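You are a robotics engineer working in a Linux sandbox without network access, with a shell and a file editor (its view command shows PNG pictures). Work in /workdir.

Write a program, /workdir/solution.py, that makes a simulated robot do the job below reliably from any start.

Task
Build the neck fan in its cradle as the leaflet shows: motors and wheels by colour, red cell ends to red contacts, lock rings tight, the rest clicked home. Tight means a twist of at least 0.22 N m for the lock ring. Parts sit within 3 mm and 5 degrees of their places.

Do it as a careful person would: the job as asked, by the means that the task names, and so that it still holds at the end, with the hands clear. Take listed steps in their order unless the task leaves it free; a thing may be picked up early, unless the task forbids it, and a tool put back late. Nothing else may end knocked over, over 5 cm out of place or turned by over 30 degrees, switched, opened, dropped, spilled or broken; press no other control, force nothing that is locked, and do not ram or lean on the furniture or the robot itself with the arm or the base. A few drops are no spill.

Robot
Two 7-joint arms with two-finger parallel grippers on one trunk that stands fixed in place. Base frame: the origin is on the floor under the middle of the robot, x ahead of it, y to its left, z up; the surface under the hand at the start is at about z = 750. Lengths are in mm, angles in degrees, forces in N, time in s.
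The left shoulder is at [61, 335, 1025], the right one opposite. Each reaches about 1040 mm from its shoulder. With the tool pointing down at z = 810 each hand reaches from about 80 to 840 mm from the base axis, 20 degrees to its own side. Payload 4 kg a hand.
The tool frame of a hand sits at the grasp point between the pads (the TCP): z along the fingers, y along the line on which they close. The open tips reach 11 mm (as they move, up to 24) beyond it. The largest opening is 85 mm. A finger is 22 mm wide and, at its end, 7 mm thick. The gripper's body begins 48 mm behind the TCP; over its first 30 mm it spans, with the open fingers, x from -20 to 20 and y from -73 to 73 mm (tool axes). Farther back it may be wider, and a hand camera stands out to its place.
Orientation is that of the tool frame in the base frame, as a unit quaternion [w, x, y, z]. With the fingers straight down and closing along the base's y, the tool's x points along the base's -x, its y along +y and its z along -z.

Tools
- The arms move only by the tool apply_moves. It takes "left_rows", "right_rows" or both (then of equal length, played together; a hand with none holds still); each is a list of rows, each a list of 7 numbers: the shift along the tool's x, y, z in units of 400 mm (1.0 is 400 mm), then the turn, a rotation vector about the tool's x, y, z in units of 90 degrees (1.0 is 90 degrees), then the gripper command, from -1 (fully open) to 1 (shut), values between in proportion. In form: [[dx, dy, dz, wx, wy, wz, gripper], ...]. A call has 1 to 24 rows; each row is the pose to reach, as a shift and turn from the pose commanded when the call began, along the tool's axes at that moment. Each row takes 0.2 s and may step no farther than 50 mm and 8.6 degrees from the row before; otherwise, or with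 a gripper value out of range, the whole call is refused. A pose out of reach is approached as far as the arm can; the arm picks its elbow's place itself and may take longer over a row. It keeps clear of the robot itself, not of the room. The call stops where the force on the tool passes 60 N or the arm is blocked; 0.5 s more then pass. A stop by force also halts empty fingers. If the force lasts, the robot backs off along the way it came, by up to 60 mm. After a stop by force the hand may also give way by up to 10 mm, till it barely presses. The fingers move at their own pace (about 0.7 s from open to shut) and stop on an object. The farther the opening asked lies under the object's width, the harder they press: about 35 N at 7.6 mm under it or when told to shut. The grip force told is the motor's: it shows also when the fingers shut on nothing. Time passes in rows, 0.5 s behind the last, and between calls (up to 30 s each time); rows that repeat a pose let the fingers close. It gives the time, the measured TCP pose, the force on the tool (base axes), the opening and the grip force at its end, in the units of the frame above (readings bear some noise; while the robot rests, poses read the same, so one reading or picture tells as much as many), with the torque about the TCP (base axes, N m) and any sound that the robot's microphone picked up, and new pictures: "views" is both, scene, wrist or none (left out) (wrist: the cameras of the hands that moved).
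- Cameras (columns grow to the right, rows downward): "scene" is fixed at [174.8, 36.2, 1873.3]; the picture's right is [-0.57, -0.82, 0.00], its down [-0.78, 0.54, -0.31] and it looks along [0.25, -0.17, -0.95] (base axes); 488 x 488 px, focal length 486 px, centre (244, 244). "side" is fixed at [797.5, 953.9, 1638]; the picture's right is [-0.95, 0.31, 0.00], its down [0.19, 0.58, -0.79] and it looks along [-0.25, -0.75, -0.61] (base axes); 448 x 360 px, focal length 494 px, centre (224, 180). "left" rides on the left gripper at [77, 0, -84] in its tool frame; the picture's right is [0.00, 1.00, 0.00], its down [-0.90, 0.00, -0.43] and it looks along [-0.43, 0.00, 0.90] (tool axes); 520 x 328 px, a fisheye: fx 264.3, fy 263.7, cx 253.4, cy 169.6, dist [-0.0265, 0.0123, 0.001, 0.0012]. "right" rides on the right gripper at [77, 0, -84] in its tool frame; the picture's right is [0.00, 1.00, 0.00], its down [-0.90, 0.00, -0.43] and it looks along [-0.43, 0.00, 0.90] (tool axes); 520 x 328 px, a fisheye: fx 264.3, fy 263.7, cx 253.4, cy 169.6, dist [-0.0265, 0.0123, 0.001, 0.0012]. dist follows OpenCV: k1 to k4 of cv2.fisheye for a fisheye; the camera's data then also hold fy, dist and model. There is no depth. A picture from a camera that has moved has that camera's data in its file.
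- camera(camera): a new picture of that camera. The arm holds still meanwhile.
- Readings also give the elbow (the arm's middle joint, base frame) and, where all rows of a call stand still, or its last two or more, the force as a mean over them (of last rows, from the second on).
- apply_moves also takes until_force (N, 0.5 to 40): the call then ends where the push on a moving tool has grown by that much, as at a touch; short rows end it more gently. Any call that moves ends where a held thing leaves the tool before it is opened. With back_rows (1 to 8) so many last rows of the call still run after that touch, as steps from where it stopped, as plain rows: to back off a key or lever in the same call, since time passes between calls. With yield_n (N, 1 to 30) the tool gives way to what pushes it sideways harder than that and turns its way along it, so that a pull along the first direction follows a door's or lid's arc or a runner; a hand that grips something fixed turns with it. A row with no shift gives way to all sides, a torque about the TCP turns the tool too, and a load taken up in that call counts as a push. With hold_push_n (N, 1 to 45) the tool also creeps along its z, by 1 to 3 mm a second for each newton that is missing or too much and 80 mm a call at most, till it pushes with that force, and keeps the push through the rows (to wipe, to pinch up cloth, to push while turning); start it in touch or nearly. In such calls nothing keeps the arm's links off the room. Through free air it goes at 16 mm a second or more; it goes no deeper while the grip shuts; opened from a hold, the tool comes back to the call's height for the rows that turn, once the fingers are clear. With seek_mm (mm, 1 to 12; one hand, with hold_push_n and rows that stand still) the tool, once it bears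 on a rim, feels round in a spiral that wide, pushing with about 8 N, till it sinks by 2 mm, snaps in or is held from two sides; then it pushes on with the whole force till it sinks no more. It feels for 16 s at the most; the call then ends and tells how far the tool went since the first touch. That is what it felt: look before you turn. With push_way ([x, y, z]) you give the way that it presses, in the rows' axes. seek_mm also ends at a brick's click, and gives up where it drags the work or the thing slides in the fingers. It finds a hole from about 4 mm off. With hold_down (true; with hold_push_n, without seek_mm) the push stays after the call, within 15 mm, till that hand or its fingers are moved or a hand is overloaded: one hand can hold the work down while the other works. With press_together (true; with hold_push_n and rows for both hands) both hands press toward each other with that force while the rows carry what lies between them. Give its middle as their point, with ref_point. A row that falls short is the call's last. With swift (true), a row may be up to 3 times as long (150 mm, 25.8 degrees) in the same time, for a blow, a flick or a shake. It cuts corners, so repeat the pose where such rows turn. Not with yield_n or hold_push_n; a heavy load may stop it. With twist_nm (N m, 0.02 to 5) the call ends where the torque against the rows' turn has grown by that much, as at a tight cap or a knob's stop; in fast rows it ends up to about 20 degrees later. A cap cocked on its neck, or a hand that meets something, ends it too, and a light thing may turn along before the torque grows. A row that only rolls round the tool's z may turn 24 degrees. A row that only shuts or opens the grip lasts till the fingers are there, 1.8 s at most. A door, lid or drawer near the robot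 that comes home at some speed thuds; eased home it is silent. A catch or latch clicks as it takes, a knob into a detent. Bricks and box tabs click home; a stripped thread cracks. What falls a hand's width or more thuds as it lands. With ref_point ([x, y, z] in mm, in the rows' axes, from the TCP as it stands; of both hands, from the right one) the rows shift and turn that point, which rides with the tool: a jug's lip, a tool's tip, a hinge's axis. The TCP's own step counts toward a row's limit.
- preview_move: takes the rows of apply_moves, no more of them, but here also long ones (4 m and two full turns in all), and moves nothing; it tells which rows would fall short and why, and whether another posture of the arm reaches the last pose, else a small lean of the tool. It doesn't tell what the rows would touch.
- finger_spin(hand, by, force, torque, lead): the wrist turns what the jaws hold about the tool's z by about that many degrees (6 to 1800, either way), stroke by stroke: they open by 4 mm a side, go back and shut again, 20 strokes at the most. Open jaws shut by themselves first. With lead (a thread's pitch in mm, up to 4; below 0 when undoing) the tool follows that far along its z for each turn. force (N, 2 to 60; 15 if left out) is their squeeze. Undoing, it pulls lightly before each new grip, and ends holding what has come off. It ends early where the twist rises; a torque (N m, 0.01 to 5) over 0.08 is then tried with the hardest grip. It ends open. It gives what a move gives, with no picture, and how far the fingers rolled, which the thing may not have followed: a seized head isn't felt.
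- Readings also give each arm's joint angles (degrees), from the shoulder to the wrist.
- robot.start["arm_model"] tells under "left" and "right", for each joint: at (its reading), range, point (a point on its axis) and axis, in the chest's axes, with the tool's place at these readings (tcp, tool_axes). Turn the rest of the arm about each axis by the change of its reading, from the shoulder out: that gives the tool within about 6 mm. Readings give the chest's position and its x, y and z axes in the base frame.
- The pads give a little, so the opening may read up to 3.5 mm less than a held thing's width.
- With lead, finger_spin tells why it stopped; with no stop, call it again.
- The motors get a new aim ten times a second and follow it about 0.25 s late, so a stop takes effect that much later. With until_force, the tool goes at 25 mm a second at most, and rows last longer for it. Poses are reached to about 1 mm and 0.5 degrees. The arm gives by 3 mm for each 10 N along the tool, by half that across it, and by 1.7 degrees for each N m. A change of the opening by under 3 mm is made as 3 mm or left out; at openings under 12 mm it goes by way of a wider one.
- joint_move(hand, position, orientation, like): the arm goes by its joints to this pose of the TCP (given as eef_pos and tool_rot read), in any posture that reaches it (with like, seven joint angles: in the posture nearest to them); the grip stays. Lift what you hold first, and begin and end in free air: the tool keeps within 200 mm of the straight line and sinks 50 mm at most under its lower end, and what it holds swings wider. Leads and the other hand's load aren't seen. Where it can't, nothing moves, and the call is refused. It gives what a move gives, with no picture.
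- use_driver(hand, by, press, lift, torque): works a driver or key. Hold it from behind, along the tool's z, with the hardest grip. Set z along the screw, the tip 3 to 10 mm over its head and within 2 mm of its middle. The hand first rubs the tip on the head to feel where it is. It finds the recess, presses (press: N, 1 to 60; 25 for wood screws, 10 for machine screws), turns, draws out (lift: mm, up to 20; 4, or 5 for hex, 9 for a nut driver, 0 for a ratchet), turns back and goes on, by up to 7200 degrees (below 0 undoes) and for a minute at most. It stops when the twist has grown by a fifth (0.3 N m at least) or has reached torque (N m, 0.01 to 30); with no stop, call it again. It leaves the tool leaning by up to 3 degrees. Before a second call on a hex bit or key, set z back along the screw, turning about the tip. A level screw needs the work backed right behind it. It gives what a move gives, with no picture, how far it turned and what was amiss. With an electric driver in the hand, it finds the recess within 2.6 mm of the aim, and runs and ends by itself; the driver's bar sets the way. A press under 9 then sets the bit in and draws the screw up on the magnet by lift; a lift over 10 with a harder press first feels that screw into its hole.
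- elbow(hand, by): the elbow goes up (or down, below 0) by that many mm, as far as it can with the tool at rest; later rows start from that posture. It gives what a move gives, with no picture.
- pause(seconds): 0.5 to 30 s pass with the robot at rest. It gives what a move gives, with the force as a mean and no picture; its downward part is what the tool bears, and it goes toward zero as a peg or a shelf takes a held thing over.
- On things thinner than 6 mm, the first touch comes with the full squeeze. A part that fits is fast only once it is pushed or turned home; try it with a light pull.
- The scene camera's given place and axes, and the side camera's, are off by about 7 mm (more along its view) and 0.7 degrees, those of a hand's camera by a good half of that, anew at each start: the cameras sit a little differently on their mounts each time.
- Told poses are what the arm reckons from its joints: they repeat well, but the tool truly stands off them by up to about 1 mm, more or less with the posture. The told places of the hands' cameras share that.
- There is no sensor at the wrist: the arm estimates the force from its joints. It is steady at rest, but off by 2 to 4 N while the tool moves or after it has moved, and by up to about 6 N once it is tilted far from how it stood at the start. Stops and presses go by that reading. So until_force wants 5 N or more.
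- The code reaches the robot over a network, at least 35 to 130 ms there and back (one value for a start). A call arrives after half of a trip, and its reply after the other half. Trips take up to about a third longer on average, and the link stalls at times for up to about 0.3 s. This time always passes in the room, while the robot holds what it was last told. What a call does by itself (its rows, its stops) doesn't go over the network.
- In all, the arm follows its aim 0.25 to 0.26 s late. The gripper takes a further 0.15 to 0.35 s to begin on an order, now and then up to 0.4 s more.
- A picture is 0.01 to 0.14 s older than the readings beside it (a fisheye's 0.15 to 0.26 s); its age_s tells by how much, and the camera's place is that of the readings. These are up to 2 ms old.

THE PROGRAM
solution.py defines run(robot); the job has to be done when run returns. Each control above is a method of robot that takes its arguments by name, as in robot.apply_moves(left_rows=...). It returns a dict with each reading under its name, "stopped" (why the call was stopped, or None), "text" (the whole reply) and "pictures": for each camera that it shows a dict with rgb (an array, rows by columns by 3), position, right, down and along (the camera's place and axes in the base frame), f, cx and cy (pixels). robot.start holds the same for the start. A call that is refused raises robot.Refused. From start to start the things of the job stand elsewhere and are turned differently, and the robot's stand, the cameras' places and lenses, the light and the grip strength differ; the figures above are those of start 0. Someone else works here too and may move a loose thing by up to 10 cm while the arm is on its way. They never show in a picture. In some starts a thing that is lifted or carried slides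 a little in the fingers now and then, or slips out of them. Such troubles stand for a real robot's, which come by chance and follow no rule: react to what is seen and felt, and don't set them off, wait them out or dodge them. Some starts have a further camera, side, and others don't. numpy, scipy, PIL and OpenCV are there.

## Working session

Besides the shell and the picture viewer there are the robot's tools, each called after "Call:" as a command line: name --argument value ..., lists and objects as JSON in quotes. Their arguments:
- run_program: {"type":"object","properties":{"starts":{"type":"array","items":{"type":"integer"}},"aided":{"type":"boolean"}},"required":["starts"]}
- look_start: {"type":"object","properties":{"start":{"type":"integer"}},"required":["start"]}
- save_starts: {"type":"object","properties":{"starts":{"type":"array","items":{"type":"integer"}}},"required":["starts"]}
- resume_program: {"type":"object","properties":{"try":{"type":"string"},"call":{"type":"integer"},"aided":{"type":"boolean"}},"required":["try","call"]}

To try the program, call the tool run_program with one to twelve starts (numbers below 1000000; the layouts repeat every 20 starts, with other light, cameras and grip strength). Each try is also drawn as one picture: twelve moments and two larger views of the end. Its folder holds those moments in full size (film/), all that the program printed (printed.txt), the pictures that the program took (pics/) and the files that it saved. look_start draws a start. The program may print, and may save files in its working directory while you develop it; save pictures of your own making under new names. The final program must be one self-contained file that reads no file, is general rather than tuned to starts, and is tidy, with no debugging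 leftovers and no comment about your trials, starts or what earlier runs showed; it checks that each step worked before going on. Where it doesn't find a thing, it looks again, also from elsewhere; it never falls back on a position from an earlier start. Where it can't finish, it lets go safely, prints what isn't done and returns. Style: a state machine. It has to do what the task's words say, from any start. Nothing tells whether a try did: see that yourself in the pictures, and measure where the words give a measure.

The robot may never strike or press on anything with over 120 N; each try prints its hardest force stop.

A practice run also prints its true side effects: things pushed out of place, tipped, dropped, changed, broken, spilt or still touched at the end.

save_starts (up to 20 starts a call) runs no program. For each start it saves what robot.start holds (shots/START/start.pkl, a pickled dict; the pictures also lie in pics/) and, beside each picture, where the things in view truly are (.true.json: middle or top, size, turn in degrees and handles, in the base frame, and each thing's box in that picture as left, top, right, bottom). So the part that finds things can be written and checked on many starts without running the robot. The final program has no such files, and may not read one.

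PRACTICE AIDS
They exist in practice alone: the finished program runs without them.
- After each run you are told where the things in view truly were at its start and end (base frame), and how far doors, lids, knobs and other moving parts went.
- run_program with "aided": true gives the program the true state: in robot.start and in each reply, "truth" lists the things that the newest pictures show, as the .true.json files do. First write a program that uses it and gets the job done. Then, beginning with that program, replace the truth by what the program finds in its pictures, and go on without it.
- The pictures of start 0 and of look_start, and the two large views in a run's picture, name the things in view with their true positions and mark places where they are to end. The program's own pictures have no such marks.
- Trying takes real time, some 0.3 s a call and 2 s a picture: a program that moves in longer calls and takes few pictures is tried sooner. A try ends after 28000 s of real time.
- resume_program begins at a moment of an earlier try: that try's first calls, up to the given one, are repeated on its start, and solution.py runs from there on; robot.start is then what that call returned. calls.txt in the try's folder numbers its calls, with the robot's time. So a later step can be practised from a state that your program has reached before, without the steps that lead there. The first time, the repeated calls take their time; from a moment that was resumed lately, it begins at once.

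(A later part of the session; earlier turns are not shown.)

```bash
cd /workdir; cat src/c_vision.py src/d_arm.py
```

```text
# ---------------------------------------------------------------- seeing

# A hand's frame is its tool frame turned over: z points up the fingers, x away from the camera.
TOOL_IN_HAND = np.diag([-1.0, 1.0, -1.0])
CAMERA_IN_HAND = Pose(np.array([-77.0, 0.0, 84.5]), TOOL_IN_HAND @ np.array(
    [[0.0, -0.90259, -0.43051], [1.0, 0.0, 0.0], [0.0, -0.43051, 0.90259]]))
MAP_STEP = 2.0


def colour_maps(rgb):
    """How well each pixel fits each colour, judged against the table's green."""
    log = np.log(cv2.GaussianBlur(rgb.astype(np.float32), (0, 0), 0.7) + 6)
    tones = np.dstack([log[..., 0] - log[..., 1], log[..., 2] - log[..., 1], log.mean(axis=2)])
    u, v, light = np.moveaxis(tones, 2, 0)
    green = (u < -0.15) & (v < -0.02) & (v > -0.35) & (light > 4.0)
    table = np.median(tones[green], axis=0) if green.sum() > 500 else (-0.3, -0.14, 5.0)
    u, v, light = np.moveaxis(tones - np.float32(table), 2, 0)
    grey = ramp(np.hypot(u - 0.28, v - 0.14), 0.22, 0.12)
    return {
        "table": ramp(np.hypot(u, v), 0.15, 0.08) * ramp(light, -0.85, -0.6),
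        "grey": grey,
        "pale": grey * ramp(light, -0.35, -0.05),
        "dark": ramp(light, -0.25, -0.6),
        "red": ramp(u, 0.35, 0.65) * ramp(v, -0.25, -0.12),
        "blue": ramp(v - 0.5 * u, 0.08, 0.3),
        "lime": ramp(v, -0.1, -0.22) * ramp(u, 0.5, 0.35),
        "orange": ramp(v, -0.05, -0.2) * ramp(u, 0.35, 0.55),
        "tan": ramp(np.hypot(u - 0.44, v + 0.22), 0.24, 0.14),
    }


class View:
    """A picture of a hand's camera, with the hand's pose at that time."""

    def __init__(self, arm, picture):
        self.arm, self.lens = arm, picture
        camera_axes = np.column_stack([picture["right"], picture["down"], picture["along"]])
        self.hand = Pose(arm.pose.at, Rotation.from_matrix(camera_axes @ CAMERA_IN_HAND.axes.T).as_matrix())
        rgb = picture["rgb"]
        self.image = cv2.GaussianBlur(np.sqrt(rgb.astype(np.float32) / 255), (0, 0), 0.6)
        self.colours = {name: np.uint8(255 * share) for name, share in colour_maps(rgb).items()}
        self.clear = np.zeros(rgb.shape[:2], np.uint8)
        cv2.circle(self.clear, (round(picture["cx"]), round(picture["cy"])), 255, 1, -1)
        self.clear[:5], self.clear[-5:], self.clear[:, :5], self.clear[:, -5:] = 0, 0, 0, 0
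        inner, tip = arm.opening / 2, -finger_reach(arm.opening)
        for side in (-1, 1):
            sections = ((11, inner, inner + 8, tip), (13, inner, inner + 22, tip + 40), (20, inner, 75, 48))
            self.hide(self.hand([(x, side * y, z) for half, near, far, z in sections
                                 for x in (-half, half) for y in (near, far)]))
            for near, far in ((0, 20), (20, 75)):
                self.hide(self.hand([(x, side * y, 40) for x in (-22, 40) for y in (near, far)]))

    @property
    def camera(self):
        return self.hand @ self.arm.mount

    def pixels(self, points):
        """Where points in the camera's frame show in the fisheye picture."""
        lens = self.lens
        radius = np.hypot(points[..., 0], points[..., 1]) + 1e-9
        angle = np.arctan2(radius, points[..., 2])
        bent = angle * np.polyval([*lens["dist"][::-1], 1.0], angle ** 2) / radius
        return points[..., :2] * bent[..., None] * (lens["f"], lens["fy"]) + (lens["cx"], lens["cy"])

    def project(self, points):
        return self.pixels(self.camera.inverse(points))

    def hide(self, points):
        """Takes what lies behind the hull of these points out of the picture."""
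        hull = cv2.convexHull(np.clip(self.project(points), -2000, 2000).round().astype(np.int32))
        cv2.fillConvexPoly(self.clear, hull, 0)
        cv2.polylines(self.clear, [hull], True, 0, 7)

    def hide_edges(self, body, pose):
        """Takes the edges of a known thing out of the picture."""
        points, tangents = body.edges(pose.inverse(self.camera.at))
        ends = [self.project(pose(points + side * tangents)) for side in (-1.5, 1.5)]
        cv2.polylines(self.clear, np.stack(ends, axis=1).round().astype(np.int32), False, 0, 3)

    def shows(self, pixels):
        height, width = self.clear.shape
        columns, rows = np.moveaxis(np.clip(pixels.round().astype(int), 0, (width - 1, height - 1)), -1, 0)
        return self.clear[rows, columns] > 0

    def colour_at(self, colour, pixels):
        """The colour's share at a grid of pixels; NaN where the picture doesn't show them."""
        name = colour.removeprefix("not ")
        share = cv2.remap(self.colours[name], pixels.astype(np.float32), None, cv2.INTER_LINEAR) / np.float32(255)
        return np.where(self.shows(pixels), share if name == colour else 1 - share, np.nan)


class TopView:
    """A picture laid out on the table, for matching probes against it."""

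    def __init__(self, view, area, step=MAP_STEP):
        self.view, self.step = view, step
        self.places = np.stack(np.meshgrid(np.arange(area[0], area[1], step), np.arange(area[2], area[3], step),
                                           indexing="ij"), axis=-1)
        self.pixels, self.layers = {}, {}

    def pixels_at(self, z):
        if z not in self.pixels:
            self.pixels[z] = self.view.project(np.dstack([self.places, np.full(self.places.shape[:2], z)]))
        return self.pixels[z]

    def layer(self, colour, z):
        if (colour, z) not in self.layers:
            self.layers[colour, z] = self.view.colour_at(colour, self.pixels_at(z))
        return self.layers[colour, z]

    def news(self, earlier, z):
        """1 where a thing shows that didn't in an earlier picture from the same place; NaN where either is blind."""
        now, then = (cv2.remap(top.view.image, top.pixels_at(z).astype(np.float32), None, cv2.INTER_LINEAR)
                     for top in (self, earlier))
        both = np.isfinite(self.layer("table", z) + earlier.layer("table", z))
        then *= np.median(now[both] / (then[both] + 1e-3), axis=0)
        kernel = np.ones((3, 3), np.uint8)
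        change = np.maximum(now - cv2.dilate(then, kernel), cv2.erode(then, kernel) - now).max(axis=2)
        thing = self.layer("not table", z) * self.layer("not tan", z)
        return np.where(both, ramp(change, 0.015, 0.05) * thing, np.nan)

    def match(self, probes, period, base_z, least):
        """The scores and poses at which the probes fit, best first."""
        rows, columns = self.places.shape[:2]
        occupied = np.nan_to_num(self.layer("not table", base_z + 10)).astype(np.float32)
        size = 2 * int(30 / self.step) + 1
        starts = np.argwhere(cv2.blur(occupied, (size, size)) > 0.03)
        found = []
        for yaw in np.arange(0, max(period, 1), 10.0):
            cells, score = starts, np.ones(len(starts))
            for probe in probes:
                offsets = (probe.points @ turn(z=yaw)[:2, :2].T / self.step).round().astype(int)
                index = np.clip(cells[:, None] + offsets, 0, (rows - 1, columns - 1))
                shares = self.layer(probe.colour, base_z + probe.z)[index[..., 0], index[..., 1]]
                seen = np.isfinite(shares).sum(axis=1)
                share = np.nansum(shares, axis=1) / np.maximum(seen, 0.9 * len(offsets))
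                score = score * ramp(share / probe.share, 0.4, 1.0) * (0.97 + 0.03 * share)
                cells, score = cells[score > least], score[score > least]
            found += [(value, *self.places[row, column], yaw) for value, (row, column) in zip(score, cells)]
        return self.peaks(np.array(found).reshape(-1, 4), period, base_z)

    @staticmethod
    def peaks(found, period, base_z):
        peaks = []
        while len(found):
            score, x, y, yaw = found[found[:, 0].argmax()]
            near = np.hypot(found[:, 1] - x, found[:, 2] - y) < 24
            top = found[near & (found[:, 0] > 0.93 * score)]
            yaw += wrap(top[:, 3] - yaw, period or 360.0).mean()
            peaks.append((score, Pose.of(top[:, 1].mean(), top[:, 2].mean(), base_z, yaw)))
            found = found[~near]
        return peaks


@dataclass(eq=False)
class Part:
    kind: Kind
    pose: Pose
    score: float

    @property
    def middle(self):
        return self.pose(self.kind.body.height / 2 * UP)


def spot_parts(view, area, least=0.35):
    """All loose parts that a picture shows within an area."""
    top = TopView(view, area)
    return [Part(kind, pose, score) for kind in KINDS
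            for score, pose in top.match(kind.probes, kind.period, TABLE_Z, least)]


def spot_band(views):
    """The band's pose as the clearest of some pictures shows it, or None."""
    peaks = [peak for view in views for peak in TopView(view, WORK_AREA, 4.0).match(BAND_PROBES, 360.0, PLATE_Z, 0.6)]
    return max(peaks, key=lambda peak: peak[0])[1] if peaks else None


def distinct(parts):
    """Of sightings at one place, keeps the best."""
    kept = []
    for part in sorted(parts, key=lambda part: -part.score):
        if all(distance(part.pose.at, other.pose.at) > 30 for other in kept):
            kept.append(part)
    return kept


def find_edges(view, pixels, normals, reach):
    """The nearest strong edge along each normal: its offset in pixels and its weight."""
    steps = np.arange(-reach - 1.5, reach + 1.6, 0.5)
    across = pixels[:, None] + normals[:, None] * steps[:, None]
    tangents = normals[:, None, ::-1] * (1, -1)
    profile = np.mean([cv2.remap(view.image, (across + side * tangents).astype(np.float32), None, cv2.INTER_CUBIC)
                       for side in (-1.5, 0, 1.5)], axis=0)
    slope, steps = np.linalg.norm(profile[:, 2:] - profile[:, :-2], axis=2), steps[1:-1]
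    before, here, after, steps = slope[:, :-2], slope[:, 1:-1], slope[:, 2:], steps[1:-1]
    merit = ((here >= before) & (here > after)) * np.minimum(here, 0.08) * np.exp(-0.5 * (steps / (0.6 * reach)) ** 2)
    best = np.arange(len(pixels)), merit.argmax(axis=1)
    fraction = 0.25 * (before - after)[best] / np.minimum((before - 2 * here + after)[best], -1e-6)
    return steps[best[1]] + np.clip(fraction, -0.5, 0.5), (merit[best] > 0) * ramp(here[best], 0.012, 0.06)


def fit_edges(views, body, place, guess, spread, reaches):
    """Fits a body's edges to pictures.

    place(view, values) is the body's pose in the camera's frame, and `spread` is how far each
    value may be off its guess. Returns the values and the share of the edges that were found.
    """
    values, spread = np.array(guess, float), np.array(spread, float)
    edges = [body.edges(place(view, values).inverse.at) for view in views]
    quality = 0.0
    for reach in reaches:
        slopes, offsets, weights = [], [], []
        for view, (points, tangents) in zip(views, edges):
            pose = place(view, values)
            seen = view.shows(view.pixels(pose(points)))
            if not seen.any():
                continue
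            points, pixels = points[seen], view.pixels(pose(points[seen]))
            along = view.pixels(pose(points + 0.5 * tangents[seen])) - pixels
            normals = along[:, ::-1] * (-1, 1) / (np.linalg.norm(along, axis=1, keepdims=True) + 1e-9)
            offset, weight = find_edges(view, pixels, normals, reach)
            moved = [view.pixels(place(view, values + nudge)(points)) for nudge in 0.05 * np.eye(len(values))]
            slopes.append(((np.array(moved) - pixels) * normals).sum(axis=2).T / 0.05)
            offsets.append(offset)
            weights.append(weight)
        if not slopes:
            return values, 0.0
        slopes, offsets, weights = map(np.concatenate, (slopes, offsets, weights))
        step = np.zeros(len(values))
        for _ in range(6):
            trust = weights / (1 + ((offsets - slopes @ step) / max(0.5, reach / 4)) ** 2)
            step = np.linalg.solve(slopes.T @ (slopes * trust[:, None]) + np.diag(spread ** -2),
                                   slopes.T @ (trust * offsets) + (guess - values) / spread ** 2)
        values = values + step
        quality = np.mean(weights * ramp(np.abs(offsets - slopes @ step), 1.5, 0.5))
    return values, float(quality)


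def fit_lie(kind, views, point, floors):
    """The pose of a part that may lie any way up near a point, and the quality of the fit."""
    body, middle = kind.body, Pose.of(z=kind.body.height / 2)

    def fit(guess, slack, reaches):
        def pose(values):
            return Pose(values[:3], turn(*values[3:]) @ guess.axes) @ middle.inverse

        values, quality = fit_edges(views, body, lambda view, values: view.camera.inverse @ pose(values),
                                    [*(guess @ middle).at, 0, 0, 0], (5, 5, slack, 2 * slack, 2 * slack, 8), reaches)
        return pose(values), quality

    def merit(fit):
        """Counts the edges that are found against those that are missing."""
        pose, quality = fit
        count = sum(view.shows(view.project(pose(body.edges(pose.inverse(view.camera.at))[0]))).sum() for view in views)
        sunk = max(min(floors) - 1 - pose(body.hull)[:, 2].min(), 0)
        return (quality - 0.4 - 0.1 * sunk) * math.sqrt(count)

    guesses = []
    for roll, pitch in ((0, 0), *kind.lies):
        turns = (kind.period or 1.0) if (roll + pitch) % 180 == 0 else 360.0
        shifts = np.vstack([(0, 0), outline(7.0, 7.0)[0]] + ([outline(14.0, 7.0)[0]] if turns == 1 else []))
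        for yaw, shift, floor in itertools.product(np.arange(0, turns, 20.0), shifts, floors):
            lie = Pose(np.zeros(3), turn(z=yaw) @ turn(roll, pitch))
            hull = lie(body.hull)
            centre = (hull.min(axis=0) + hull.max(axis=0)) / 2
            guesses.append(lie.shifted(np.append(point[:2] + shift - centre[:2], floor - hull[:, 2].min())))
    fits = [fit(guess, slack, (12, 7, 4, 3)) for guess, slack in zip(guesses, itertools.cycle((0.1, 2.0)))]
    for _ in range(3):
        best = [pose for pose, _ in sorted(fits, key=merit, reverse=True)[:8]]
        twins = [(best[0] @ middle @ Pose(z * UP, turn(x=180)) @ middle.inverse) for z in (-4, -2, 0, 2, 4) if kind.lies]
        fits = [fit(pose, 2.0, (5, 3, 2, 2)) for pose in best + twins]
    return max(fits, key=merit)


def colour_share(kind, views, pose):
    """How much of a part that is supposed at a pose shows the colour of its kind, just inside its edges."""
    shares = []
    for view in views:
        points, _ = kind.body.edges(pose.inverse(view.camera.at))
        inward = kind.body.height / 2 * UP - points
        points = points + 1.5 * inward / np.linalg.norm(inward, axis=1, keepdims=True)
        shares += list(view.colour_at(kind.colour, view.project(pose(points))[None])[0])
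    return float(mean_of(np.array(shares), 0.0))


def mean_of(layers, unseen):
    """The mean of layers that are NaN where they show nothing."""
    count = np.isfinite(layers).sum(axis=0)
    return np.where(count > 0, np.nansum(layers, axis=0) / np.maximum(count, 1), unseen)


def new_things(views, earlier_views):
    """The middles of things that earlier pictures from the same places didn't show, the largest first."""
    layers = []
    for view, earlier in zip(views, earlier_views):
        top = TopView(view, WORK_AREA)
        near = np.linalg.norm(top.places - view.camera.at[:2], axis=2) < 330
        layers.append(np.where(near, top.news(TopView(earlier, WORK_AREA), TABLE_Z + 12), np.nan))
    blobs = (mean_of(layers, 0.0) > 0.6).astype(np.uint8)
    cv2.drawContours(blobs, cv2.findContours(blobs, cv2.RETR_EXTERNAL, cv2.CHAIN_APPROX_NONE)[0], -1, 1, cv2.FILLED)
    count, labels = cv2.connectedComponents(cv2.morphologyEx(blobs, cv2.MORPH_OPEN, np.ones((3, 3), np.uint8)))
    things = sorted((top.places[labels == label] for label in range(1, count)), key=len, reverse=True)
    return [(thing.min(axis=0) + thing.max(axis=0)) / 2 for thing in things if len(thing) > 25]


# ---------------------------------------------------------------- moving

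FULL_OPENING = 85.0
WRIST_LENGTH = 309.5
WRIST_RANGE = (258.0, 710.0)    # from the shoulder
STIFFNESS = 2.0                 # N per mm that the hand is sent into what it touches
TOUCH_FORCE = 7.0
EMPTY_PACE = (42.0, 8.0)        # mm and degrees in a row
LADEN_PACE = (18.0, 6.0)


class Dropped(Exception):
    """The held part has left the fingers."""


class Link:
    """The robot's controls, its newest readings and the count of clicks that it has heard."""

    def __init__(self, robot):
        self.robot, self.readings, self.clicks = robot, robot.start, 0

    def call(self, control, **arguments):
        reply = getattr(self.robot, control)(**arguments)
        if "left_eef_pos" in reply:
            self.readings = reply
        for sounds in re.findall(r"^heard:(.*)$", reply["text"], re.MULTILINE):
            self.clicks += sounds.count("snap") + sounds.count("click") - sounds.count("pop")
        return reply


class Arm:
    def __init__(self, link, side):
        self.link, self.side = link, side
        self.sign = 1 if side == "left" else -1
        self.shoulder = np.array([60.0, 330.0 * self.sign, 1025.0])
        self.mount = CAMERA_IN_HAND
        self.band = None        # the band's pose as this arm reckons it
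        self.gap = FULL_OPENING
        self.holding = False
        self.free_force = np.zeros(3)

    def reading(self, name):
        return np.array(self.link.readings[f"{self.side}_{name}"], float)

    @property
    def pose(self):
        tool_axes = Rotation.from_quat(np.roll(self.reading("tool_rot"), -1)).as_matrix()
        return Pose(self.reading("eef_pos"), tool_axes @ TOOL_IN_HAND)

    @property
    def opening(self):
        return float(self.reading("opening"))

    @property
    def load(self):
        return self.reading("contact_force") - self.free_force

    def bearing(self, point):
        return math.degrees(math.atan2(point[1] - self.shoulder[1], point[0] - self.shoulder[0]))

    def twist(self, pose):
        """The hand's turn against the arm: 180 in mid range, the last joint's limits near 0 and 360."""
        return (pose.yaw - self.bearing(pose.at)) % 360

    def stretch(self, pose):
        return np.linalg.norm(pose(WRIST_LENGTH * UP) - self.shoulder)

    def leaning(self, pose):
        """The pose, leant as little as brings the wrist into the arm's range."""
        wrist = pose(WRIST_LENGTH * UP) - self.shoulder
        out = math.hypot(wrist[0], wrist[1])
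        near, far = (math.sqrt(max(limit ** 2 - wrist[2] ** 2, 0)) for limit in WRIST_RANGE)
        lean = math.degrees(math.asin(np.clip((np.clip(out, near, far) - out) / WRIST_LENGTH, -0.7, 0.7)))
        return Pose(pose.at, turn(*(lean * np.cross(UP, wrist) / out)) @ pose.axes)

    def play(self, poses, **options):
        """One call of rows. They are reckoned from the measured pose, which makes up for its lag. True if stopped."""
        start, grip = self.pose.inverse, 1 - 2 * self.gap / FULL_OPENING
        rows = [[*map(float, TOOL_IN_HAND @ step.at / 400), *map(float, TOOL_IN_HAND @ rotation_vector(step.axes) / 90),
                 grip] for step in (start @ pose for pose in poses)]
        stopped = self.link.call("apply_moves", **{f"{self.side}_rows": rows}, views="none", **options)["stopped"]
        if self.holding and ("left the tool" in (stopped or "") or self.opening < 6):
            self.holding = False
            raise Dropped
        return stopped is not None

    def move(self, target, hold=0, **options):
        """Goes straight to a pose, turning the way that keeps the last joint in range. True if it was stopped."""
        while True:
            start = self.pose
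            twist = 180 - self.sign * self.reading("joint angles")[6]
            yaws = np.array([self.bearing(start.at) + twist, self.bearing(target.at) + self.twist(target)])
            yaws[0] += wrap(start.yaw - yaws[0])
            tilts = [rotation_vector(pose.axes @ turn(z=-pose.yaw)) for pose in (start, target)]
            angle = abs(yaws[1] - yaws[0]) + np.linalg.norm(tilts[1] - tilts[0])
            stride, swing = LADEN_PACE if self.holding else EMPTY_PACE
            count = math.ceil(max(np.linalg.norm(target.at - start.at) / stride, angle / swing, 1))
            poses = [Pose(start.at + share * (target.at - start.at),
                          turn(*(tilts[0] + share * (tilts[1] - tilts[0]))) @ turn(z=yaws[0] + share * (yaws[1] - yaws[0])))
                     for share in np.arange(1, min(count, 20) + 1) / count]
            if self.play(poses + poses[-1:] * hold, **options):
                return True
            if count <= 20:
                return False

    def raise_elbow(self):
        """The elbow creeps sideways over many moves, where it could meet a wall."""
        wrist = self.pose(WRIST_LENGTH * UP)
        aside = turn(z=self.bearing(wrist) + 90)[:, 0]
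        if abs((self.reading("elbow") - self.shoulder) @ aside) > 90:
            self.link.call("elbow", hand=self.side, by=250)

    @property
    def is_wound(self):
        """The shoulder can take the same pose with its first and third joints half a turn on, near their limits."""
        return abs(self.reading("joint angles")[0]) > 105

    def unwind(self):
        first, second, third, *rest = self.reading("joint angles").tolist()
        with contextlib.suppress(self.link.robot.Refused):
            self.link.call("joint_move", hand=self.side, position=self.reading("eef_pos").tolist(),
                           orientation=self.reading("tool_rot").tolist(),
                           like=[wrap(first + 180), -second, wrap(third + 180), *rest])

    def shift(self, shift, **options):
        return self.move(self.pose.shifted(shift), **options)

    def set_gap(self, gap):
        if gap != self.gap:
            self.gap, self.holding = gap, False
            self.play([self.pose])

    def look(self):
        return View(self, self.link.call("camera", camera=self.side)["pictures"][self.side])

    def lower(self, target):
        """Goes down to a pose. True if it bears on something before it is there."""
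        for _ in range(5):
            self.free_force = self.reading("contact_force")
            if not self.move(target, until_force=TOUCH_FORCE):
                return False
            height = self.pose.at[2]
            self.shift(-2.0 * UP)
            if height - self.pose.at[2] < 0.7:
                self.shift(1.5 * UP)
                return True
        return False

    def descend(self, target):
        """Comes down in stages, each of which corrects the drift of the one before."""
        return any(self.lower(target.shifted(above * UP)) for above in (9.0, 4.0, 0.0)
                   if target.at[2] + above < self.pose.at[2] - 1 or not above)

    def press(self, force):
        """Pushes down until a click is heard or the force is reached, giving way sideways."""
        clicks = self.link.clicks
        for _ in range(12):
            if self.load[2] > force or self.link.clicks > clicks:
                break
            self.shift(np.append(np.clip(0.12 * self.load[:2], -0.8, 0.8), -2.5))
        self.ease()

    def ease(self):
        """Takes the push off without lifting."""
        for _ in range(3):
            if self.load[2] < 4:
                break
            self.shift(min(self.load[2] - 2, 20) / (STIFFNESS + 0.3) * UP)

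    def seek(self, radius, force):
        """Feels round on a rim until the hand sinks, then pushes."""
        self.play([self.pose] * 3, hold_push_n=force, seek_mm=radius)
        self.ease()

    def stir(self, radius):
        """Rubs round in a widening spiral with a light push."""
        start = self.pose
        radii = np.append(np.minimum(np.arange(1, 19) * 0.6, radius), (radius / 2, 0))
        angles = np.arange(len(radii)) * np.pi / 4
        self.play([start.shifted((r * np.cos(a), r * np.sin(a), -1.5)) for r, a in zip(radii, angles)])
```

```bash
cd /workdir; cat src/e_plan.py; cat dev.py; cat feel.py
```

```text
# ---------------------------------------------------------------- planning

HAND_OUTLINE = np.array([(x, side * y, 70) for x, y in ((-100, 30), (-20, 73), (20, 73), (62, 30)) for side in (-1, 1)])
HAND_POINTS = np.vstack([at_height(grid((-20, 20), (-73, -40, 0, 40, 73)), 48)]
                        + [at_height(grid((-86, 0, 53), (-45, -22, 0, 22, 45)), z) for z in (84, 110, 135)]
                        + [at_height(outline(60.0, 30)[0], z) for z in range(170, 380, 30)])
FINGER_POINTS = np.array([(x, thickness, z) for x in (-11.5, -6, 0, 6, 11.5)
                          for thickness, z in ((0, 0), (4, 0), (8, 0), (14, 26), (19.5, 33), (31, 48))])
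FINGER_HALF_WIDTH = 11.0
APPROACH_PLAY, NARROW_PLAY = 14.0, 6.0
RELAY_COST = 40.0


def finger_points(opening):
    finger = FINGER_POINTS + (0, opening / 2, -finger_reach(opening))
    return np.vstack([finger, finger * (1, -1, 1)])


@dataclass(eq=False)
class Move:
    """A way to bring a part to its seat, or to a free place on the table if `seat` is None."""
    cost: float
    arm: Arm
    part: Part
    grasp_yaw: float        # of the hand against the part
    goal: Pose              # of the part; in the band's frame if it goes to a seat
    seat: Seat = None


class Room:
    """A map of the table: the cradle with the band, small things, and big ones such as the leaflet."""
    STEP = 3.0

    def __init__(self, views, band, solids):
        covered, bare = [], []
        for view in views:
            top = TopView(view, WORK_AREA, self.STEP)
            covered.append(top.layer("not table", TABLE_Z + 10))
            bare.append(np.nan_to_num(top.layer("table", TABLE_Z)))
        self.places, self.to_band = top.places, band.inverse
        x, y, _ = np.moveaxis(self.to_band(np.dstack([self.places, np.zeros(self.places.shape[:2])])), 2, 0)
        self.plate = within(PLATE.size, x, y, 4)
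        self.small = (mean_of(covered, 1.0) > 0.4) & ~self.plate
        hidden = (np.max(bare, axis=0) < 0.5) & ~within(PLATE.size, x, y, 15)
        self.big = cv2.morphologyEx(hidden.astype(np.uint8), cv2.MORPH_OPEN, np.ones((23, 23), np.uint8)) > 0
        self.clearance = self.spread(~self.big) - self.spread(self.big)
        self.relief = np.full((301, 301), TABLE_Z)
        self.add(CRADLE + TUBES + solids)

    def add(self, solids):
        """Enters solids in the relief, which has a height for every millimetre round the band."""
        places = np.dstack(np.mgrid[-150:151, -150:151])
        for solid in solids:
            self.relief = np.maximum(self.relief, PLATE_Z + solid.height_at(places))

    def ground(self, points):
        """The height of the table, the cradle or the band under each point."""
        cells = self.to_band(at_height(points[:, :2], 0.0))[:, :2].round().astype(int) + 150
        return self.relief[tuple(np.clip(cells, 0, 300).T)]

    def spread(self, mask):
        return self.STEP * cv2.distanceTransform(mask.astype(np.uint8), cv2.DIST_L2, 5)

    def cells(self, points):
        cells = ((points[:, :2] - self.places[0, 0]) / self.STEP).round().astype(int)
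        return tuple(np.clip(cells, 0, np.array(self.small.shape) - 1).T)

    def leave_out(self, part):
        """Takes a part off the map."""
        footprint = np.zeros(self.small.shape, np.uint8)
        corners = np.column_stack(self.cells(part.pose(part.kind.body.hull))[::-1]).astype(np.int32)
        cv2.fillConvexPoly(footprint, cv2.convexHull(corners), 1)
        self.small &= self.spread(footprint == 0) > 9

    def clash(self, points):
        """Grows with the number of points that would lie in things, and with how deep."""
        cells = self.cells(points)
        heights = np.select([self.big[cells], self.small[cells]], [TABLE_Z + 120, TABLE_Z + 22], self.ground(points))
        return np.sum(np.sqrt(np.clip(heights + 1.5 - points[:, 2], 0, 20))) / 2

    def crowding(self, hand):
        """Grows as the hand comes near to a big thing or over it."""
        return np.sum(np.maximum(20 - self.clearance[self.cells(hand(HAND_OUTLINE))], 0)) / 15

    def free_place(self, arms):
        """The place in reach of both arms that has most bare table round it."""
        room = self.spread(~self.small & ~self.plate)
        for arm in arms:
            away = np.linalg.norm(self.places - arm.shoulder[:2], axis=2)
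            room[(away < 290) | (away > 640)] = 0
        return self.places.reshape(-1, 2)[room.argmax()]


def grasp_pose(arm, kind, pose, grasp_yaw):
    """The hand's pose for gripping a part."""
    height = kind.grip_z + finger_reach(kind.width)
    hand = arm.leaning(Pose.of(*pose(height * UP), pose.yaw + grasp_yaw))
    corner = FINGER_HALF_WIDTH * abs(hand.axes[2, 0])
    return Pose(pose((kind.grip_z + corner) * UP) + finger_reach(kind.width) * hand.axes[:, 2], hand.axes)


def in_hand(hand, pose, grasp_yaw):
    """The part's pose in the hand once the fingers have centred and squared it."""
    x, _, z = hand.inverse(pose.at)
    up = hand.axes.T @ pose.axes[:, 2]
    return held_pose((x, 0.0, z, math.degrees(math.atan2(up[0], up[2]))), grasp_yaw)


def held_pose(values, grasp_yaw):
    return Pose.of(*values[:3], pitch=values[3]) @ Pose.of(yaw=-grasp_yaw)


def posture_cost(arm, hand, room):
    twist = arm.twist(hand)
    outward = (180 - twist) * arm.sign      # turning this way swings the elbow out to the side
    if not -135 < outward < (135 if arm.side == "left" else 108) or arm.stretch(hand) > WRIST_RANGE[1] + 8:
        return math.inf
    across = -arm.sign * hand.at[1]         # toward the other hand's place of rest
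    if across > 260:
        return math.inf
    return ((outward / 80) ** 4 + (outward / 120) ** 2 + 2 * ramp(arm.stretch(hand), 620, 720)
            + 4 * ramp(across, 140, 260) + room.crowding(hand))


def grasp_cost(arm, part, hand, room, others):
    lean_x, lean_y = np.degrees(hand.axes[2, :2])
    opened = hand(finger_points(part.kind.width + APPROACH_PLAY))
    if math.hypot(lean_x, lean_y) > 9 or np.any(opened[:, 2] < room.ground(opened)):
        return math.inf
    inner = part.kind.width / 2
    fingers = hand(at_height(grid((-13, 0, 13), np.outer((-1, 1), inner + np.array([4, 11, 18])).ravel()), 0.0))
    obstacles = [(other.pose, other.kind.body.hull[:, :2].max(axis=0) if other.kind.period else
                  other.kind.body.hull[:, 0].max()) for other in others if other is not part]
    clutter = sum(within(size, *pose.inverse(fingers)[:, :2].T, margin).sum()
                  for pose, size in obstacles + [(arm.band, PLATE.size)] for margin in (2, 8))
    return posture_cost(arm, hand, room) + (lean_x / 3) ** 2 + (lean_y / 1.5) ** 2 + clutter


def turns_of(kind):
    """The turns of a part about its upright axis that leave it as it is."""
    return np.arange(0.0, 360.0, kind.period or 15.0)


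def grasps(arm, part, room, others):
    """Cost, turn against the part and the part's pose in the hand, for each way of gripping it."""
    found = []
    for grasp_yaw in (0.0, 180.0) if part.kind.period else turns_of(part.kind):
        hand = grasp_pose(arm, part.kind, part.pose, grasp_yaw)
        cost = grasp_cost(arm, part, hand, room, others)
        if cost < math.inf:
            found.append((cost, grasp_yaw, in_hand(hand, part.pose, grasp_yaw)))
    return sorted(found, key=lambda grasp: grasp[0])[:2]


def best_move(arms, part, seat, room, others):
    """The easiest way for one arm to bring a part to its seat; None if there is none."""
    moves = []
    for arm in arms:
        for (cost, grasp_yaw, held), yaw in itertools.product(grasps(arm, part, room, others), turns_of(part.kind)):
            goal = seat.pose @ Pose.of(yaw=yaw)
            hand = arm.band @ goal @ held.inverse
            outlook = distance((hand @ arm.mount).at, arm.band.at) / 100
            moves.append(Move(cost + posture_cost(arm, hand, room) + outlook, arm, part, grasp_yaw, goal, seat))
    return min((move for move in moves if move.cost < math.inf), key=lambda move: move.cost, default=None)


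def best_relay(arms, part, seat, place, room, others):
    """The easiest way to lay a part down at a place from which it can be brought to its seat."""
    moves = []
    for yaw in np.arange(0.0, 360.0, 20.0):
        goal = Pose.of(*place, TABLE_Z, yaw)
        onward = best_move(arms, replace(part, pose=goal), seat, room, [])
        for arm in arms if onward else ():
            for cost, grasp_yaw, held in grasps(arm, part, room, others):
                cost += posture_cost(arm, goal @ held.inverse, room) + onward.cost
                moves.append(Move(cost, arm, part, grasp_yaw, goal))
    return min((move for move in moves if move.cost < math.inf), key=lambda move: move.cost, default=None)


# A fallen part is first laid where there is room, and the right way round. There it is gripped
# with the hand leaning to one side and let go with the hand leaning to the other.
GRIP_LEAN, LAY_LEAN, ROLL_LEAN = 52.0, 72.0, 40.0
TURNING_TWIST = 270.0
SHIFT_COST = 8.0


@dataclass(eq=False)
class Rescue:
    """A way to bring a fallen or hemmed-in part nearer to standing free and upright on the table."""
    cost: float
    arm: Arm
    grip: Pose
    width: float
    opening: float
    release: Pose           # of the hand; its height is settled once the part is held


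def closing_ways(part):
    """The directions, none of them steep, along which the fingers can close on a part."""
    axes = (part.pose @ part.kind.body.frame).axes
    sides = axes.T[:2] if part.kind is BOARD else axes.T     # not on the button
    ways = [*sides, *-sides]
    if np.isscalar(part.kind.body.solids[0].size):
        axis = axes[:, 2]
        level = turn(z=math.degrees(math.atan2(axis[1], axis[0])))[:, 1]
        ways = [axis, -axis] + [turn(*(angle * axis)) @ level for angle in range(0, 360, 15)]
    return [way for way in ways if abs(way[2]) < 0.6]


def pinches(part, axes, room):
    """Cost, pose, width and opening of each grip with these axes whose pads take in the part's widest place."""
    x, y, z = (part.pose(part.kind.body.hull) @ axes).T
    middle = (x.min() + x.max()) / 2
    for shift, tips in itertools.product(range(-40, 41, 4), np.arange(z.min() + 2, z.max() - 4, 2.0)):
        off_centre = np.abs(x - middle - shift)
        held, near = (off_centre < 8) & (z > tips + 3.5), (off_centre < 12) & (z > tips - 1)
        if abs(shift) > np.ptp(x) / 2 or not held.any() or np.ptp(y[near]) > np.ptp(y[held]) + 0.6:
            continue
        width, centre = np.ptp(y[near]), (y[near].min() + y[near].max()) / 2
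        depth = z[near & (np.abs(y - centre) > width / 2 - 0.6)].mean() - tips
        for play in (APPROACH_PLAY, NARROW_PLAY) if 12 < width < FULL_OPENING - APPROACH_PLAY else ():
            hand = Pose(axes @ (middle + shift, centre, tips + finger_reach(width)), axes)
            clash = room.clash(hand(np.vstack([finger_points(width), finger_points(width + play), HAND_POINTS])))
            yield clash + abs(depth - 7) / 4 + abs(shift) / 12 + width / 40 + 12 / play, hand, width, width + play


def turning_cost(arm, place, yaw, room):
    """How badly a place suits for turning a part over."""
    if not 320 < distance(place, arm.shoulder) < 580 or not -60 < arm.sign * place[1] < 430:
        return math.inf
    over = Pose.of(*place[:2], TABLE_Z + 30, yaw)
    hands = over @ Pose.of(pitch=-GRIP_LEAN), over @ Pose.of(yaw=180, pitch=LAY_LEAN)
    landing = over(at_height(grid(range(-84, 61, 12), range(-54, 55, 12)), -14))
    return (sum(room.clash(hand(HAND_POINTS)) for hand in hands) + room.clash(landing) / 2 + room.crowding(over)
            + abs(distance(place, arm.shoulder) - 440) / 100)


def shifts(arm, part, room):
    """The ways to lay a part where there is room; one gripped by top and bottom is tipped toward upright."""
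    place_cost, place = min(((turning_cost(arm, place, arm.bearing(place) + TURNING_TWIST, room), tuple(place))
                             for place in room.places[::6, ::6].reshape(-1, 2)))
    for way, pitch in itertools.product(closing_ways(part), (0, -35, 35)):
        axes = turn(z=math.degrees(math.atan2(-way[0], way[1]))) @ turn(x=math.degrees(math.asin(way[2])))
        hand = arm.leaning(Pose(part.middle + 15 * UP, axes @ turn(y=pitch)))
        up = turn(y=pitch) @ hand.axes.T @ part.pose.axes[:, 2]
        twist, roll = TURNING_TWIST - (180 if up[0] > 0 else 0), 0.0
        if up[2] > 0.8:
            twist = 180.0
        elif abs(up[1]) > 0.8:
            twist, roll = 180.0, math.copysign(ROLL_LEAN, up[1])
        release = Pose(np.append(place, TABLE_Z), turn(z=arm.bearing(place) + twist) @ turn(x=roll) @ turn(y=pitch))
        cost = SHIFT_COST + place_cost + posture_cost(arm, hand, room) + 4 * abs(way[2]) + abs(pitch) / 10
        for extra, *grip in pinches(part, hand.axes, room) if cost < math.inf else ():
            yield Rescue(cost + extra, arm, *grip, arm.leaning(release))


def turnings(arm, part, room):
    """The ways to turn a part over where it lies."""
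    tilt = part.pose.tilt
    lean = LAY_LEAN if tilt > 140 else LAY_LEAN - 10
    for way in closing_ways(part):
        over = Pose.of(*part.middle + 15 * UP, math.degrees(math.atan2(-way[0], way[1])))
        up = over.axes.T @ part.pose.axes[:, 2]
        if tilt > 30 and up[0] < 0.2 and abs(up[1]) < 0.15 and abs(arm.twist(over) - TURNING_TWIST) < 18:
            hand = arm.leaning(over @ Pose.of(pitch=-np.clip(tilt - lean, 0, GRIP_LEAN)))
            cost = turning_cost(arm, over.at, over.yaw, room)
            for extra, grip, *widths in pinches(part, hand.axes, room) if cost < math.inf else ():
                yield Rescue(cost + extra, arm, grip, *widths, Pose.of(*grip.at[:2], TABLE_Z, over.yaw + 180, lean))


"""dev wrapper: logs states, fits and truth to trace.txt / log.pkl (keeps the tool reply short)"""
import sys,pickle,time,traceback,importlib,numpy as np
sys.path.insert(0,'/workdir')
import main as M
NM={'red wheel':'red blower wheel','blue wheel':'blue blower wheel','cell':'battery cell'}
OUT=[];LOG=[];ST={'truth':[],'t0':time.time()}
def say(*a): OUT.append(' '.join(str(np.round(x,2).tolist()) if isinstance(x,(np.ndarray,np.floating)) else (f'{x:.2f}' if isinstance(x,float) else str(x)) for x in a))
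def things(r):
    t=r.get('truth'); return (t['things'] if isinstance(t,dict) else t) or []
def near(name,p):
    c=[t for t in ST['truth'] if t['name']==NM.get(name,name)]
    if not c: return ''
    t=min(c,key=lambda t:np.linalg.norm(np.array(t['centre'])-p)); return f"TRUE {t['centre']} y{t['yaw']} t{t['tilt']} z{t['foot_top_z']}"
def hook(cls,name,after):
    f=getattr(cls,name)
    def g(s,*a,**k):
        r=f(s,*a,**k); after(s,r,*a,**k); return r
    setattr(cls,name,g)
def pp(p): return np.array([*p.at,p.yaw,p.pitch])
def snapshot(kw):
    b=ST['b']; arm=[a for a in b.arms if a.side==kw['camera']]
    if not arm: return None
    arm=arm[0]; P=lambda p:None if p is None else (p.at.copy(),p.axes.copy()); m=b.move
    return dict(state=ST['snap'][-1][0],mount=P(arm.mount),band=P(arm.band),held=P(b.held),kind=m and m.part.kind.name,pose=m and P(m.part.pose),gy=m and m.grasp_yaw,goal=m and P(m.goal),filled=[str(x) for x in b.filled],truth=ST['truth'])
import io,os,json
class Pk(pickle.Pickler):
    def persistent_id(s,o):
        if isinstance(o,M.Kind): return ('kind',o.name)
        if isinstance(o,M.Seat): return ('seat',str(o))
        if isinstance(o,M.Link): return ('link',0)
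        if isinstance(o,(M.View,M.Room)):
            if id(o) not in ST['big']: ST['big'][id(o)]=o
            return ('big',id(o))
def load_state(b,blob,big):
    made={}
    class U(pickle.Unpickler):
        def persistent_load(s,p):
            if p[0]=='kind': return [k for k in M.KINDS if k.name==p[1]][0]
            if p[0]=='seat': return [x for st in M.STEPS for x in st if str(x)==p[1]][0]
            if p[0]=='big':
                if p[1] not in made:
                    o=big[p[1]]
                    if isinstance(o,tuple):
                        class L: readings=o[2]
                        o=M.View(M.Arm(L,o[0]),o[1]); o.rd=L.readings
                    made[p[1]]=o
                return made[p[1]]
            return b.link if p[0]=='link' else None
    d=U(io.BytesIO(blob)).load()
    for a in d['arms']:
        fresh=M.Arm(b.link,a.side).__dict__; a.__dict__={**fresh,**a.__dict__}
    b.__dict__.update(d)
    for v in b.first_views: v.arm=[a for a in b.arms if a.side==v.arm.side][0]
def save_state(b,n):
    f=io.BytesIO(); Pk(f).dump(b.__dict__); ST['states'][len(LOG)+ST['base'],n]=f.getvalue()
def install(robot):
    call=M.Link.call
    def logged(s,control,**kw):
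        try: r=getattr(s.robot,control)(**kw)
        except Exception as e: say('   EXC',control,e); raise
        if 'left_eef_pos' in r and things(r) is not None: pass
        if things(r): ST['truth']=things(r)
        LOG.append((control,kw,r,r if 'left_eef_pos' in r else s.readings,snapshot(kw) if control=='camera' else None))
        ex=[l[:110] for l in r['text'].split('\n') if l.startswith(('heard','stopped','fingers rolled','the left tool','the right tool')) or 'reach' in l]
        ex=[l for l in ex if 'as much as was asked' not in l and 'force on the tool changed' not in l]
        if ex: say('     #%d'%(len(LOG)+ST['base']),*ex)
        class R:
            pass
        rr=R(); setattr(rr,control,lambda **k:r); real=s.robot; s.robot=rr
        try: return call(s,control,**kw)
        finally: s.robot=real
    M.Link.call=logged
    B=M.Builder
    for st in M.State:
        n=st.name.lower()
        if hasattr(B,n):
            def mk(n,f):
                def g(s):
                    say(f"{n} #{len(LOG)+ST['base']} t={s.link.readings['time_s']:.0f}"); ST['snap'].append((n,len(LOG))); save_state(s,n)
                    r=f(s)
                    if n=='plan' and r is M.State.INSPECT:
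                        m=s.move; say('== ',m.seat or 'RELAY '+m.part.kind.name,m.arm.side,'cost',float(m.cost),'from',pp(m.part.pose)[:4].round(),'gy',m.grasp_yaw,'goal',pp(m.goal).round())
                    if n=='survey': say('  parts',' | '.join(f"{p.kind.name} {p.pose.at[0]:.0f},{p.pose.at[1]:.0f} {p.score:.2f}" for p in s.parts))
                    if n=='grasp': say('  opening',s.move.arm.opening,'held',pp(s.held) if s.move.arm.holding else None)
                    return r
                return g
            setattr(B,n,mk(n,getattr(B,n)))
    ST['snap']=[]
    hook(M.Arm,'look',lambda s,r:setattr(r,'rd',{k:v for k,v in s.link.readings.items() if k.startswith(('left','right'))}))
    def tru(k,p):
        return near(k.name,p)
    fl=M.fit_lie
    def fit_lie(k,V,p,floors):
        r=fl(k,V,p,floors); c=r[0]((0,0,k.body.height/2)); say('  lie at',np.round(p),len(V),'floors',np.array(floors),'->',c.round(1),'tilt',round(r[0].tilt),'q',r[1],'col',float(M.colour_share(k,V,r[0])),tru(k,c)); return r
    M.fit_lie=fit_lie
    hook(B,'hunt',lambda s,r:say('  leads',[np.round(l[:2]).tolist() for l in s.leads]))
    hook(B,'pinch',lambda s,r,h,w,sh:say('  pinch',r,'width',float(w),'opening',s.arm.opening,'at',pp(h).round(),'tilt',round(h.tilt),'risk',float(s.grip_risk(h,w+6))) if not r or ST['snap'][-1][0]=='rescue' else None)
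    ld=B.lay_down
    def lay_down(s,way,hull):
        say('  way',way.arm.side,'cost',float(way.cost),'grip',pp(way.grip).round(),'release',pp(way.release).round(),'tilt',round(way.release.tilt)); ld(s,way,hull)
    B.lay_down=lay_down
    if ST.get('inject'):
        carry=B.carry; seen=set()
        def throw(s):
            m=s.move; rng=ST['rng']
            if m.seat is None or str(m.seat) in seen or not ST['inject'](m.seat,rng): return carry(s)
            seen.add(str(m.seat)); arm=m.arm; P=M.Pose; f=rng.uniform(.1,.8); p=(1-f)*m.part.pose.at[:2]+f*(arm.band@m.goal).at[:2]; p[0]=np.clip(p[0],380,600)
            on=M.within(M.PLATE.size,*arm.band.inverse((*p,0))[:2],130)
            pitch=rng.choice([-50,70,70,70]); z=(850 if on else 815)+rng.uniform(0,25); d=arm.bearing(p)+(100 if pitch>0 else 200); flick=rng.integers(2)
            say('   ! THROW at',p.round(),'pitch',pitch)
            arm.shift((880-arm.pose.at[2])*M.UP); arm.move(P.of(*p,900,d)); arm.move(P.of(*p,z,d,pitch)); arm.gap=85.; arm.holding=False; v=rng.uniform(-10,10,2)
            try: arm.play([P.of(*(p+v*i),z+4*i,d,pitch-np.sign(pitch)*22*max(0,i-2)*flick) for i in range(1,6)],swift=True)
            except M.Dropped: pass
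            arm.move(P.of(*p,900,d)); raise M.Dropped
        B.carry=throw
    hook(B,'calibrate',lambda s,r,arm,v:say('  calib',arm.side,'q',r,'band',pp(arm.band)[[0,1,3]],'mount',arm.mount.at-M.CAMERA_IN_HAND.at,M.rotation_vector(M.CAMERA_IN_HAND.axes.T@arm.mount.axes)))
    hook(B,'fit_part',lambda s,r,p,v:say('  fit',len(v),pp(r[0]),'q',r[1],near(p.kind.name,r[0].at) if len(v)==2 or r[1]<.3 else ''))
    def fh(s,r,v):
        k=s.move.part.kind; c=(0,0,k.body.height/2+.2); e=(v.hand@s.held)(c); t=[t for t in ST['truth'] if t['name']==NM.get(k.name,k.name)]
        t=min(t,key=lambda t:np.linalg.norm(t['centre']-e)) if t else None
        say('  held fit moved',r[0](c)-s.held(c),'q',r[1],*(('TRUE moved',(v.hand.axes.T@(t['centre']-e)).round(1),'tilt',t['tilt']) if t else ()))
    hook(B,'fit_held',fh)
    hook(B,'fit_band',lambda s,r,arm,v:say('  band',pp(r)[[0,1,3]],'same' if r is arm.band else ''))
    def rel(arm):
        b=ST['b']; m=b.move
        if not m or not m.seat or ST['snap'][-1][0] not in('insert','check','take_out','screw'): return arm.pose.at
        g=arm.band@m.goal
        if arm.holding: return (arm.pose@b.held).at-g.at
        return arm.pose.at-g((m.part.kind.body.height+M.finger_reach(arm.gap))*M.UP)
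    hook(M.Arm,'lower',lambda s,r,t:say('    touch',rel(s)) if r else None)
    hook(M.Arm,'descend',lambda s,r,t,**k:say('    descended err',s.pose.at-t.at))
    ease=M.Arm.ease
    def e2(s): say('    pushed',rel(s),'load',s.load,'clicks',s.link.clicks); ease(s)
    M.Arm.ease=e2
    hook(M.Arm,'stir',lambda s,r,*a:say('    stir',*a))
    hook(M.Arm,'seek',lambda s,r,*a:say('    seek done'))
def run(robot,resume=None,inject=None,seed=0):
    ST['inject']=inject; ST['rng']=np.random.default_rng(seed+int(abs(robot.start['left_eef_pos'][0])*10)); ST['big']={}
    importlib.reload(M); OUT.clear(); LOG.clear(); install(robot); b=ST['b']=M.Builder(robot); c0=time.process_time(); ST['states']={}; ST['base']=0
    if things(robot.start): ST['truth']=things(robot.start)
    if resume:
        d,call,name=resume; ST['base']=call
        load_state(b,pickle.load(open(f'/workdir/runs/{d}/states.pkl','rb'))[call,name],pickle.load(open(f'/workdir/runs/{d}/big.pkl','rb')))
        M.Builder.locate=lambda s:M.State[name.upper()]
    try: b.run()
    except Exception: say(traceback.format_exc()); print(traceback.format_exc()[-600:])
    finally:
        say('cpu',time.process_time()-c0)
        open('trace.txt','w').write('\n'.join(OUT)+'\n'); pickle.dump((robot.start,LOG),open('log.pkl','wb')); pickle.dump(ST['states'],open('states.pkl','wb'))
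        pickle.dump({k:(o.arm.side,o.lens,o.rd) if isinstance(o,M.View) else o for k,o in ST['big'].items()},open('big.pkl','wb'))
"""bias of the fingertip feel: last height felt for each part that ended in its seat"""
import glob,re,sys,json,numpy as np
for d in sorted(x for p in sys.argv[1:] for x in glob.glob(f'runs/{p}*')):
    out=[];st=None;last=None;head=None
    for l in open(d+'/trace.txt').read().split('\n')+['plan #']:
        if l.startswith('=='): head=l
        m=re.match(r'(\w+) #',l)
        if m:
            if st=='check' and m[1]=='plan' and last is not None:
                w=head[4:].split(' cost')[0].split(); k=[x for x in w if x in('motor','wheel','grille','ring','cell','cover','board')][0]
                out.append(f"{k[:2]}{'R' if w[-1]=='right' else 'L'}{last:.1f}")
            st=m[1]; last=None
        m=re.match(r'    (touch|pushed) (\[.*?\])',l)
        if m and st=='check': last=json.loads(m[2])[2]
    print(d[9:].replace('start',''),' '.join(out))
```

```bash
cd /workdir; python feel.py 035 037 039 | cut -c1-170; echo; grep -n -m1 -A45 '^recover' runs/039_start63/trace.txt | cut -c1-150
```

```text
45 moR0.5 moR0.5 whR-0.0 whR0.2 grR0.6 riR0.6 coR0.7 coR0.4 coR0.8
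47 moR0.3 moR0.5 whR-0.1 whR0.2 grR0.3 grR0.4 riR0.5 riR0.5 ceR-0.4 ceR0.1 coR0.6 coR0.7
50 moR0.2 moR0.3 whR-0.2 whR0.1 grL1.5 grR0.2 riL1.2 riR0.2 ceL0.8 coL1.0 coR0.5
51 moR-0.0 whR-0.3 whR-0.4 grL0.4 riL0.3 ceR-0.6 coR0.2
52 moR0.6 moR0.6 whR0.2 whR-0.0 grR0.4
53 moR-0.0 moR-0.1 whR-0.4 whR-0.6 grR-0.2 grR-0.1 riR-0.1 riL-0.1 ceL-0.8 coL-0.2 coR0.2
54 moR0.1 moR-0.1 whR-0.3 whR-0.5 grR-0.2 riR-0.0 coL-0.1 coR-0.0 coR0.2
55 moR-0.1 moR0.2 whR-0.7 whR-0.6 grR-0.1 riR0.2 coL-0.4 coR0.2
56 moR-0.1 moL0.2 whR-0.7 whL-0.1 grL0.1 riL0.2
57 moR-0.5 whR-0.7 whR-0.9 grL-0.4 riR-0.5 ceL-0.3 coR-0.5
1023 moR0.2 moR0.4 whR-0.4 whR-0.2 grR-0.0 grR-0.0 riR0.1 riR0.2 coR0.2 coR-0.1
21 whR-0.9 whL-0.6 grL-0.0 riR-0.3 coR-0.4 coL-0.1
30 moR0.3 moR0.1 whR-0.3 whR-0.4 grR-0.1 grR0.2 riL-0.1 riR0.3 coL0.1 coR0.3
35 moR0.3 whR-0.6 whR-0.4 grR-0.1 grL0.4 coR-0.0 coL0.4 coR0.2
38 moR-0.2 whR-0.9 whL-0.8 riL0.1
43 moR-0.4 whR-0.8 whR-1.1 grR-0.6 riR-0.4 riR-0.1
56 moL0.4 whR-0.6 whL-0.1 grL0.1 grR-0.4 riL0.5 riR-0.3 ceR-0.3 coL0.3
58 moR0.1 moL0.3 whR-0.4 whL-0.2 grL0.1 grR0.2 riR0.2 riR0.2 ceL-0.1 ceR-0.1 coR0.2 coL0.4 coR0.3
59 moR-0.1 moR-0.1 whR-0.6 whL-0.2 grL0.2 riR-0.1 ceR-0.5 ceL-0.2 coR-0.1 coL0.1
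60 moR0.4 moR0.4 whR-0.3 whR-0.0 grL1.0 riR0.6 ceR-0.2 coR0.5 coR0.7
61 moR0.3 moR0.2 whR-0.2 whR-0.0 grR0.3 riL0.5 ceL-0.5 coR0.3 coR0.3
62 moR0.1 whR-0.6 whL-0.4 grR-0.1 riL0.3 riR0.2 ceR-0.7 ceL-0.3 coR0.2 coR0.4
63 moR-1.9 moR-0.4
64 moR0.1 whR-0.6 whR-0.3 grR-0.1 grR-0.1 riL0.4 riR0.1 coL0.1 coR-0.1 coL0.3
65 moR0.2 moR0.1 whR-0.4 whR-0.1 riL0.3 riR0.6 ceR-0.2 coR0.3 coR0.1
66 moR-0.2 whR-0.4 whR-0.5 grR-0.1 coR-0.0 coL0.1
67 moR1.4 moR2.2 whR0.9
68 moR-0.1 moR-0.1 whR-0.3 whR-0.4 grR0.1 grL0.6 ceR-0.5 coL0.6 coR0.1 coR0.4
69 moR-0.0 whR-0.6 whR-0.2 grR-0.0 grL0.2 coR0.1 coL0.4

22:recover #64 t=104
23-check #65 t=106
24-    pushed [1.72, 1.55, -1.94] load [-3.2, 1.3, 32.9] clicks 0
25-plan #79 t=118
26-==  blue motor (blue side) right cost 1.42 from [312.0, -15.0, 750.0, -0.0] gy 225.0 goal [68.0, -96.0, 11.0, -0.0, -0.0]
27-inspect #79 t=118
28-  fit 1 [310.46, -16.41, 750.0, -0.0, 0.0] q 0.84 
29-  fit 1 [310.54, -16.56, 750.0, -0.0, 0.0] q 0.75 
30-  fit 2 [310.56, -16.49, 750.0, -0.0, 0.0] q 0.80 TRUE [311.0, -16.0, 761.0] y-74.0 t0 z[750.0, 771.0]
31-grasp #83 t=122
32-  opening 14.80 held [0.77, 0.0, -38.8, 135.0, 0.19]
33-carry #86 t=125
34-align #89 t=133
35-  held fit moved [0.29, -0.13, 0.0] q 0.93 TRUE moved [-0.2, 0.5, 0.3] tilt 1
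36-  band [549.58, -128.76, 0.12] 
37-insert #90 t=133
38-    descended err [0.3, -0.32, -0.2]
39-     #97 heard: snap
40-    pushed [0.34, -0.21, -1.41] load [-1.6, -2.2, 12.8] clicks 1
41-check #100 t=142
42-    touch [-0.59, -0.08, -0.44]
43-plan #107 t=149
44-==  red wheel (red side) right cost 0.51 from [435.0, -368.0, 750.0, -0.0] gy 180.0 goal [-68.0, -96.0, 17.0, 45.0, -0.0]
45-inspect #107 t=149
46-  fit 1 [434.58, -366.18, 750.0, 0.0, -0.0] q 0.84 
47-  fit 1 [434.19, -366.24, 750.0, 0.0, 0.0] q 0.83 
48-  fit 2 [434.37, -366.21, 750.0, 0.0, 0.0] q 0.82 TRUE [435.0, -367.0, 761.0] y-19.0 t0 z[750.0, 772.0]
49-grasp #111 t=153
50-  opening 23.70 held [-0.1, 0.0, -35.8, -180.0, -0.23]
51-carry #114 t=157
52-align #116 t=161
53-  held fit moved [0.0, -0.13, 0.0] q 0.91 TRUE moved [-0.3, 0.3, 0.1] tilt 0
54-  band [549.37, -128.82, 0.13] 
55-insert #117 t=161
56-    descended err [0.19, 0.83, 0.1]
57-    touch [0.91, 0.11, 14.1]
58-carry #123 t=166
59-set_down #125 t=170
60-    touch [435.0, -366.1, 785.9]
61-plan #130 t=177
62-==  red wheel (red side) right cost 0.51 from [434.0, -366.0, 750.0, 0.0] gy 180.0 goal [-68.0, -96.0, 17.0, 45.0, -0.0]
63-inspect #130 t=177
64-  fit 1 [435.04, -365.84, 750.0, 0.0, -0.0] q 0.86 
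65-  fit 1 [434.8, -365.8, 750.0, 0.0, -0.0] q 0.83 
66-  fit 2 [434.93, -365.82, 750.0, 0.0, -0.0] q 0.84 TRUE [435.0, -366.0, 761.0] y-20.0 t0 z[750.0, 772.0]
67-grasp #134 t=181
```

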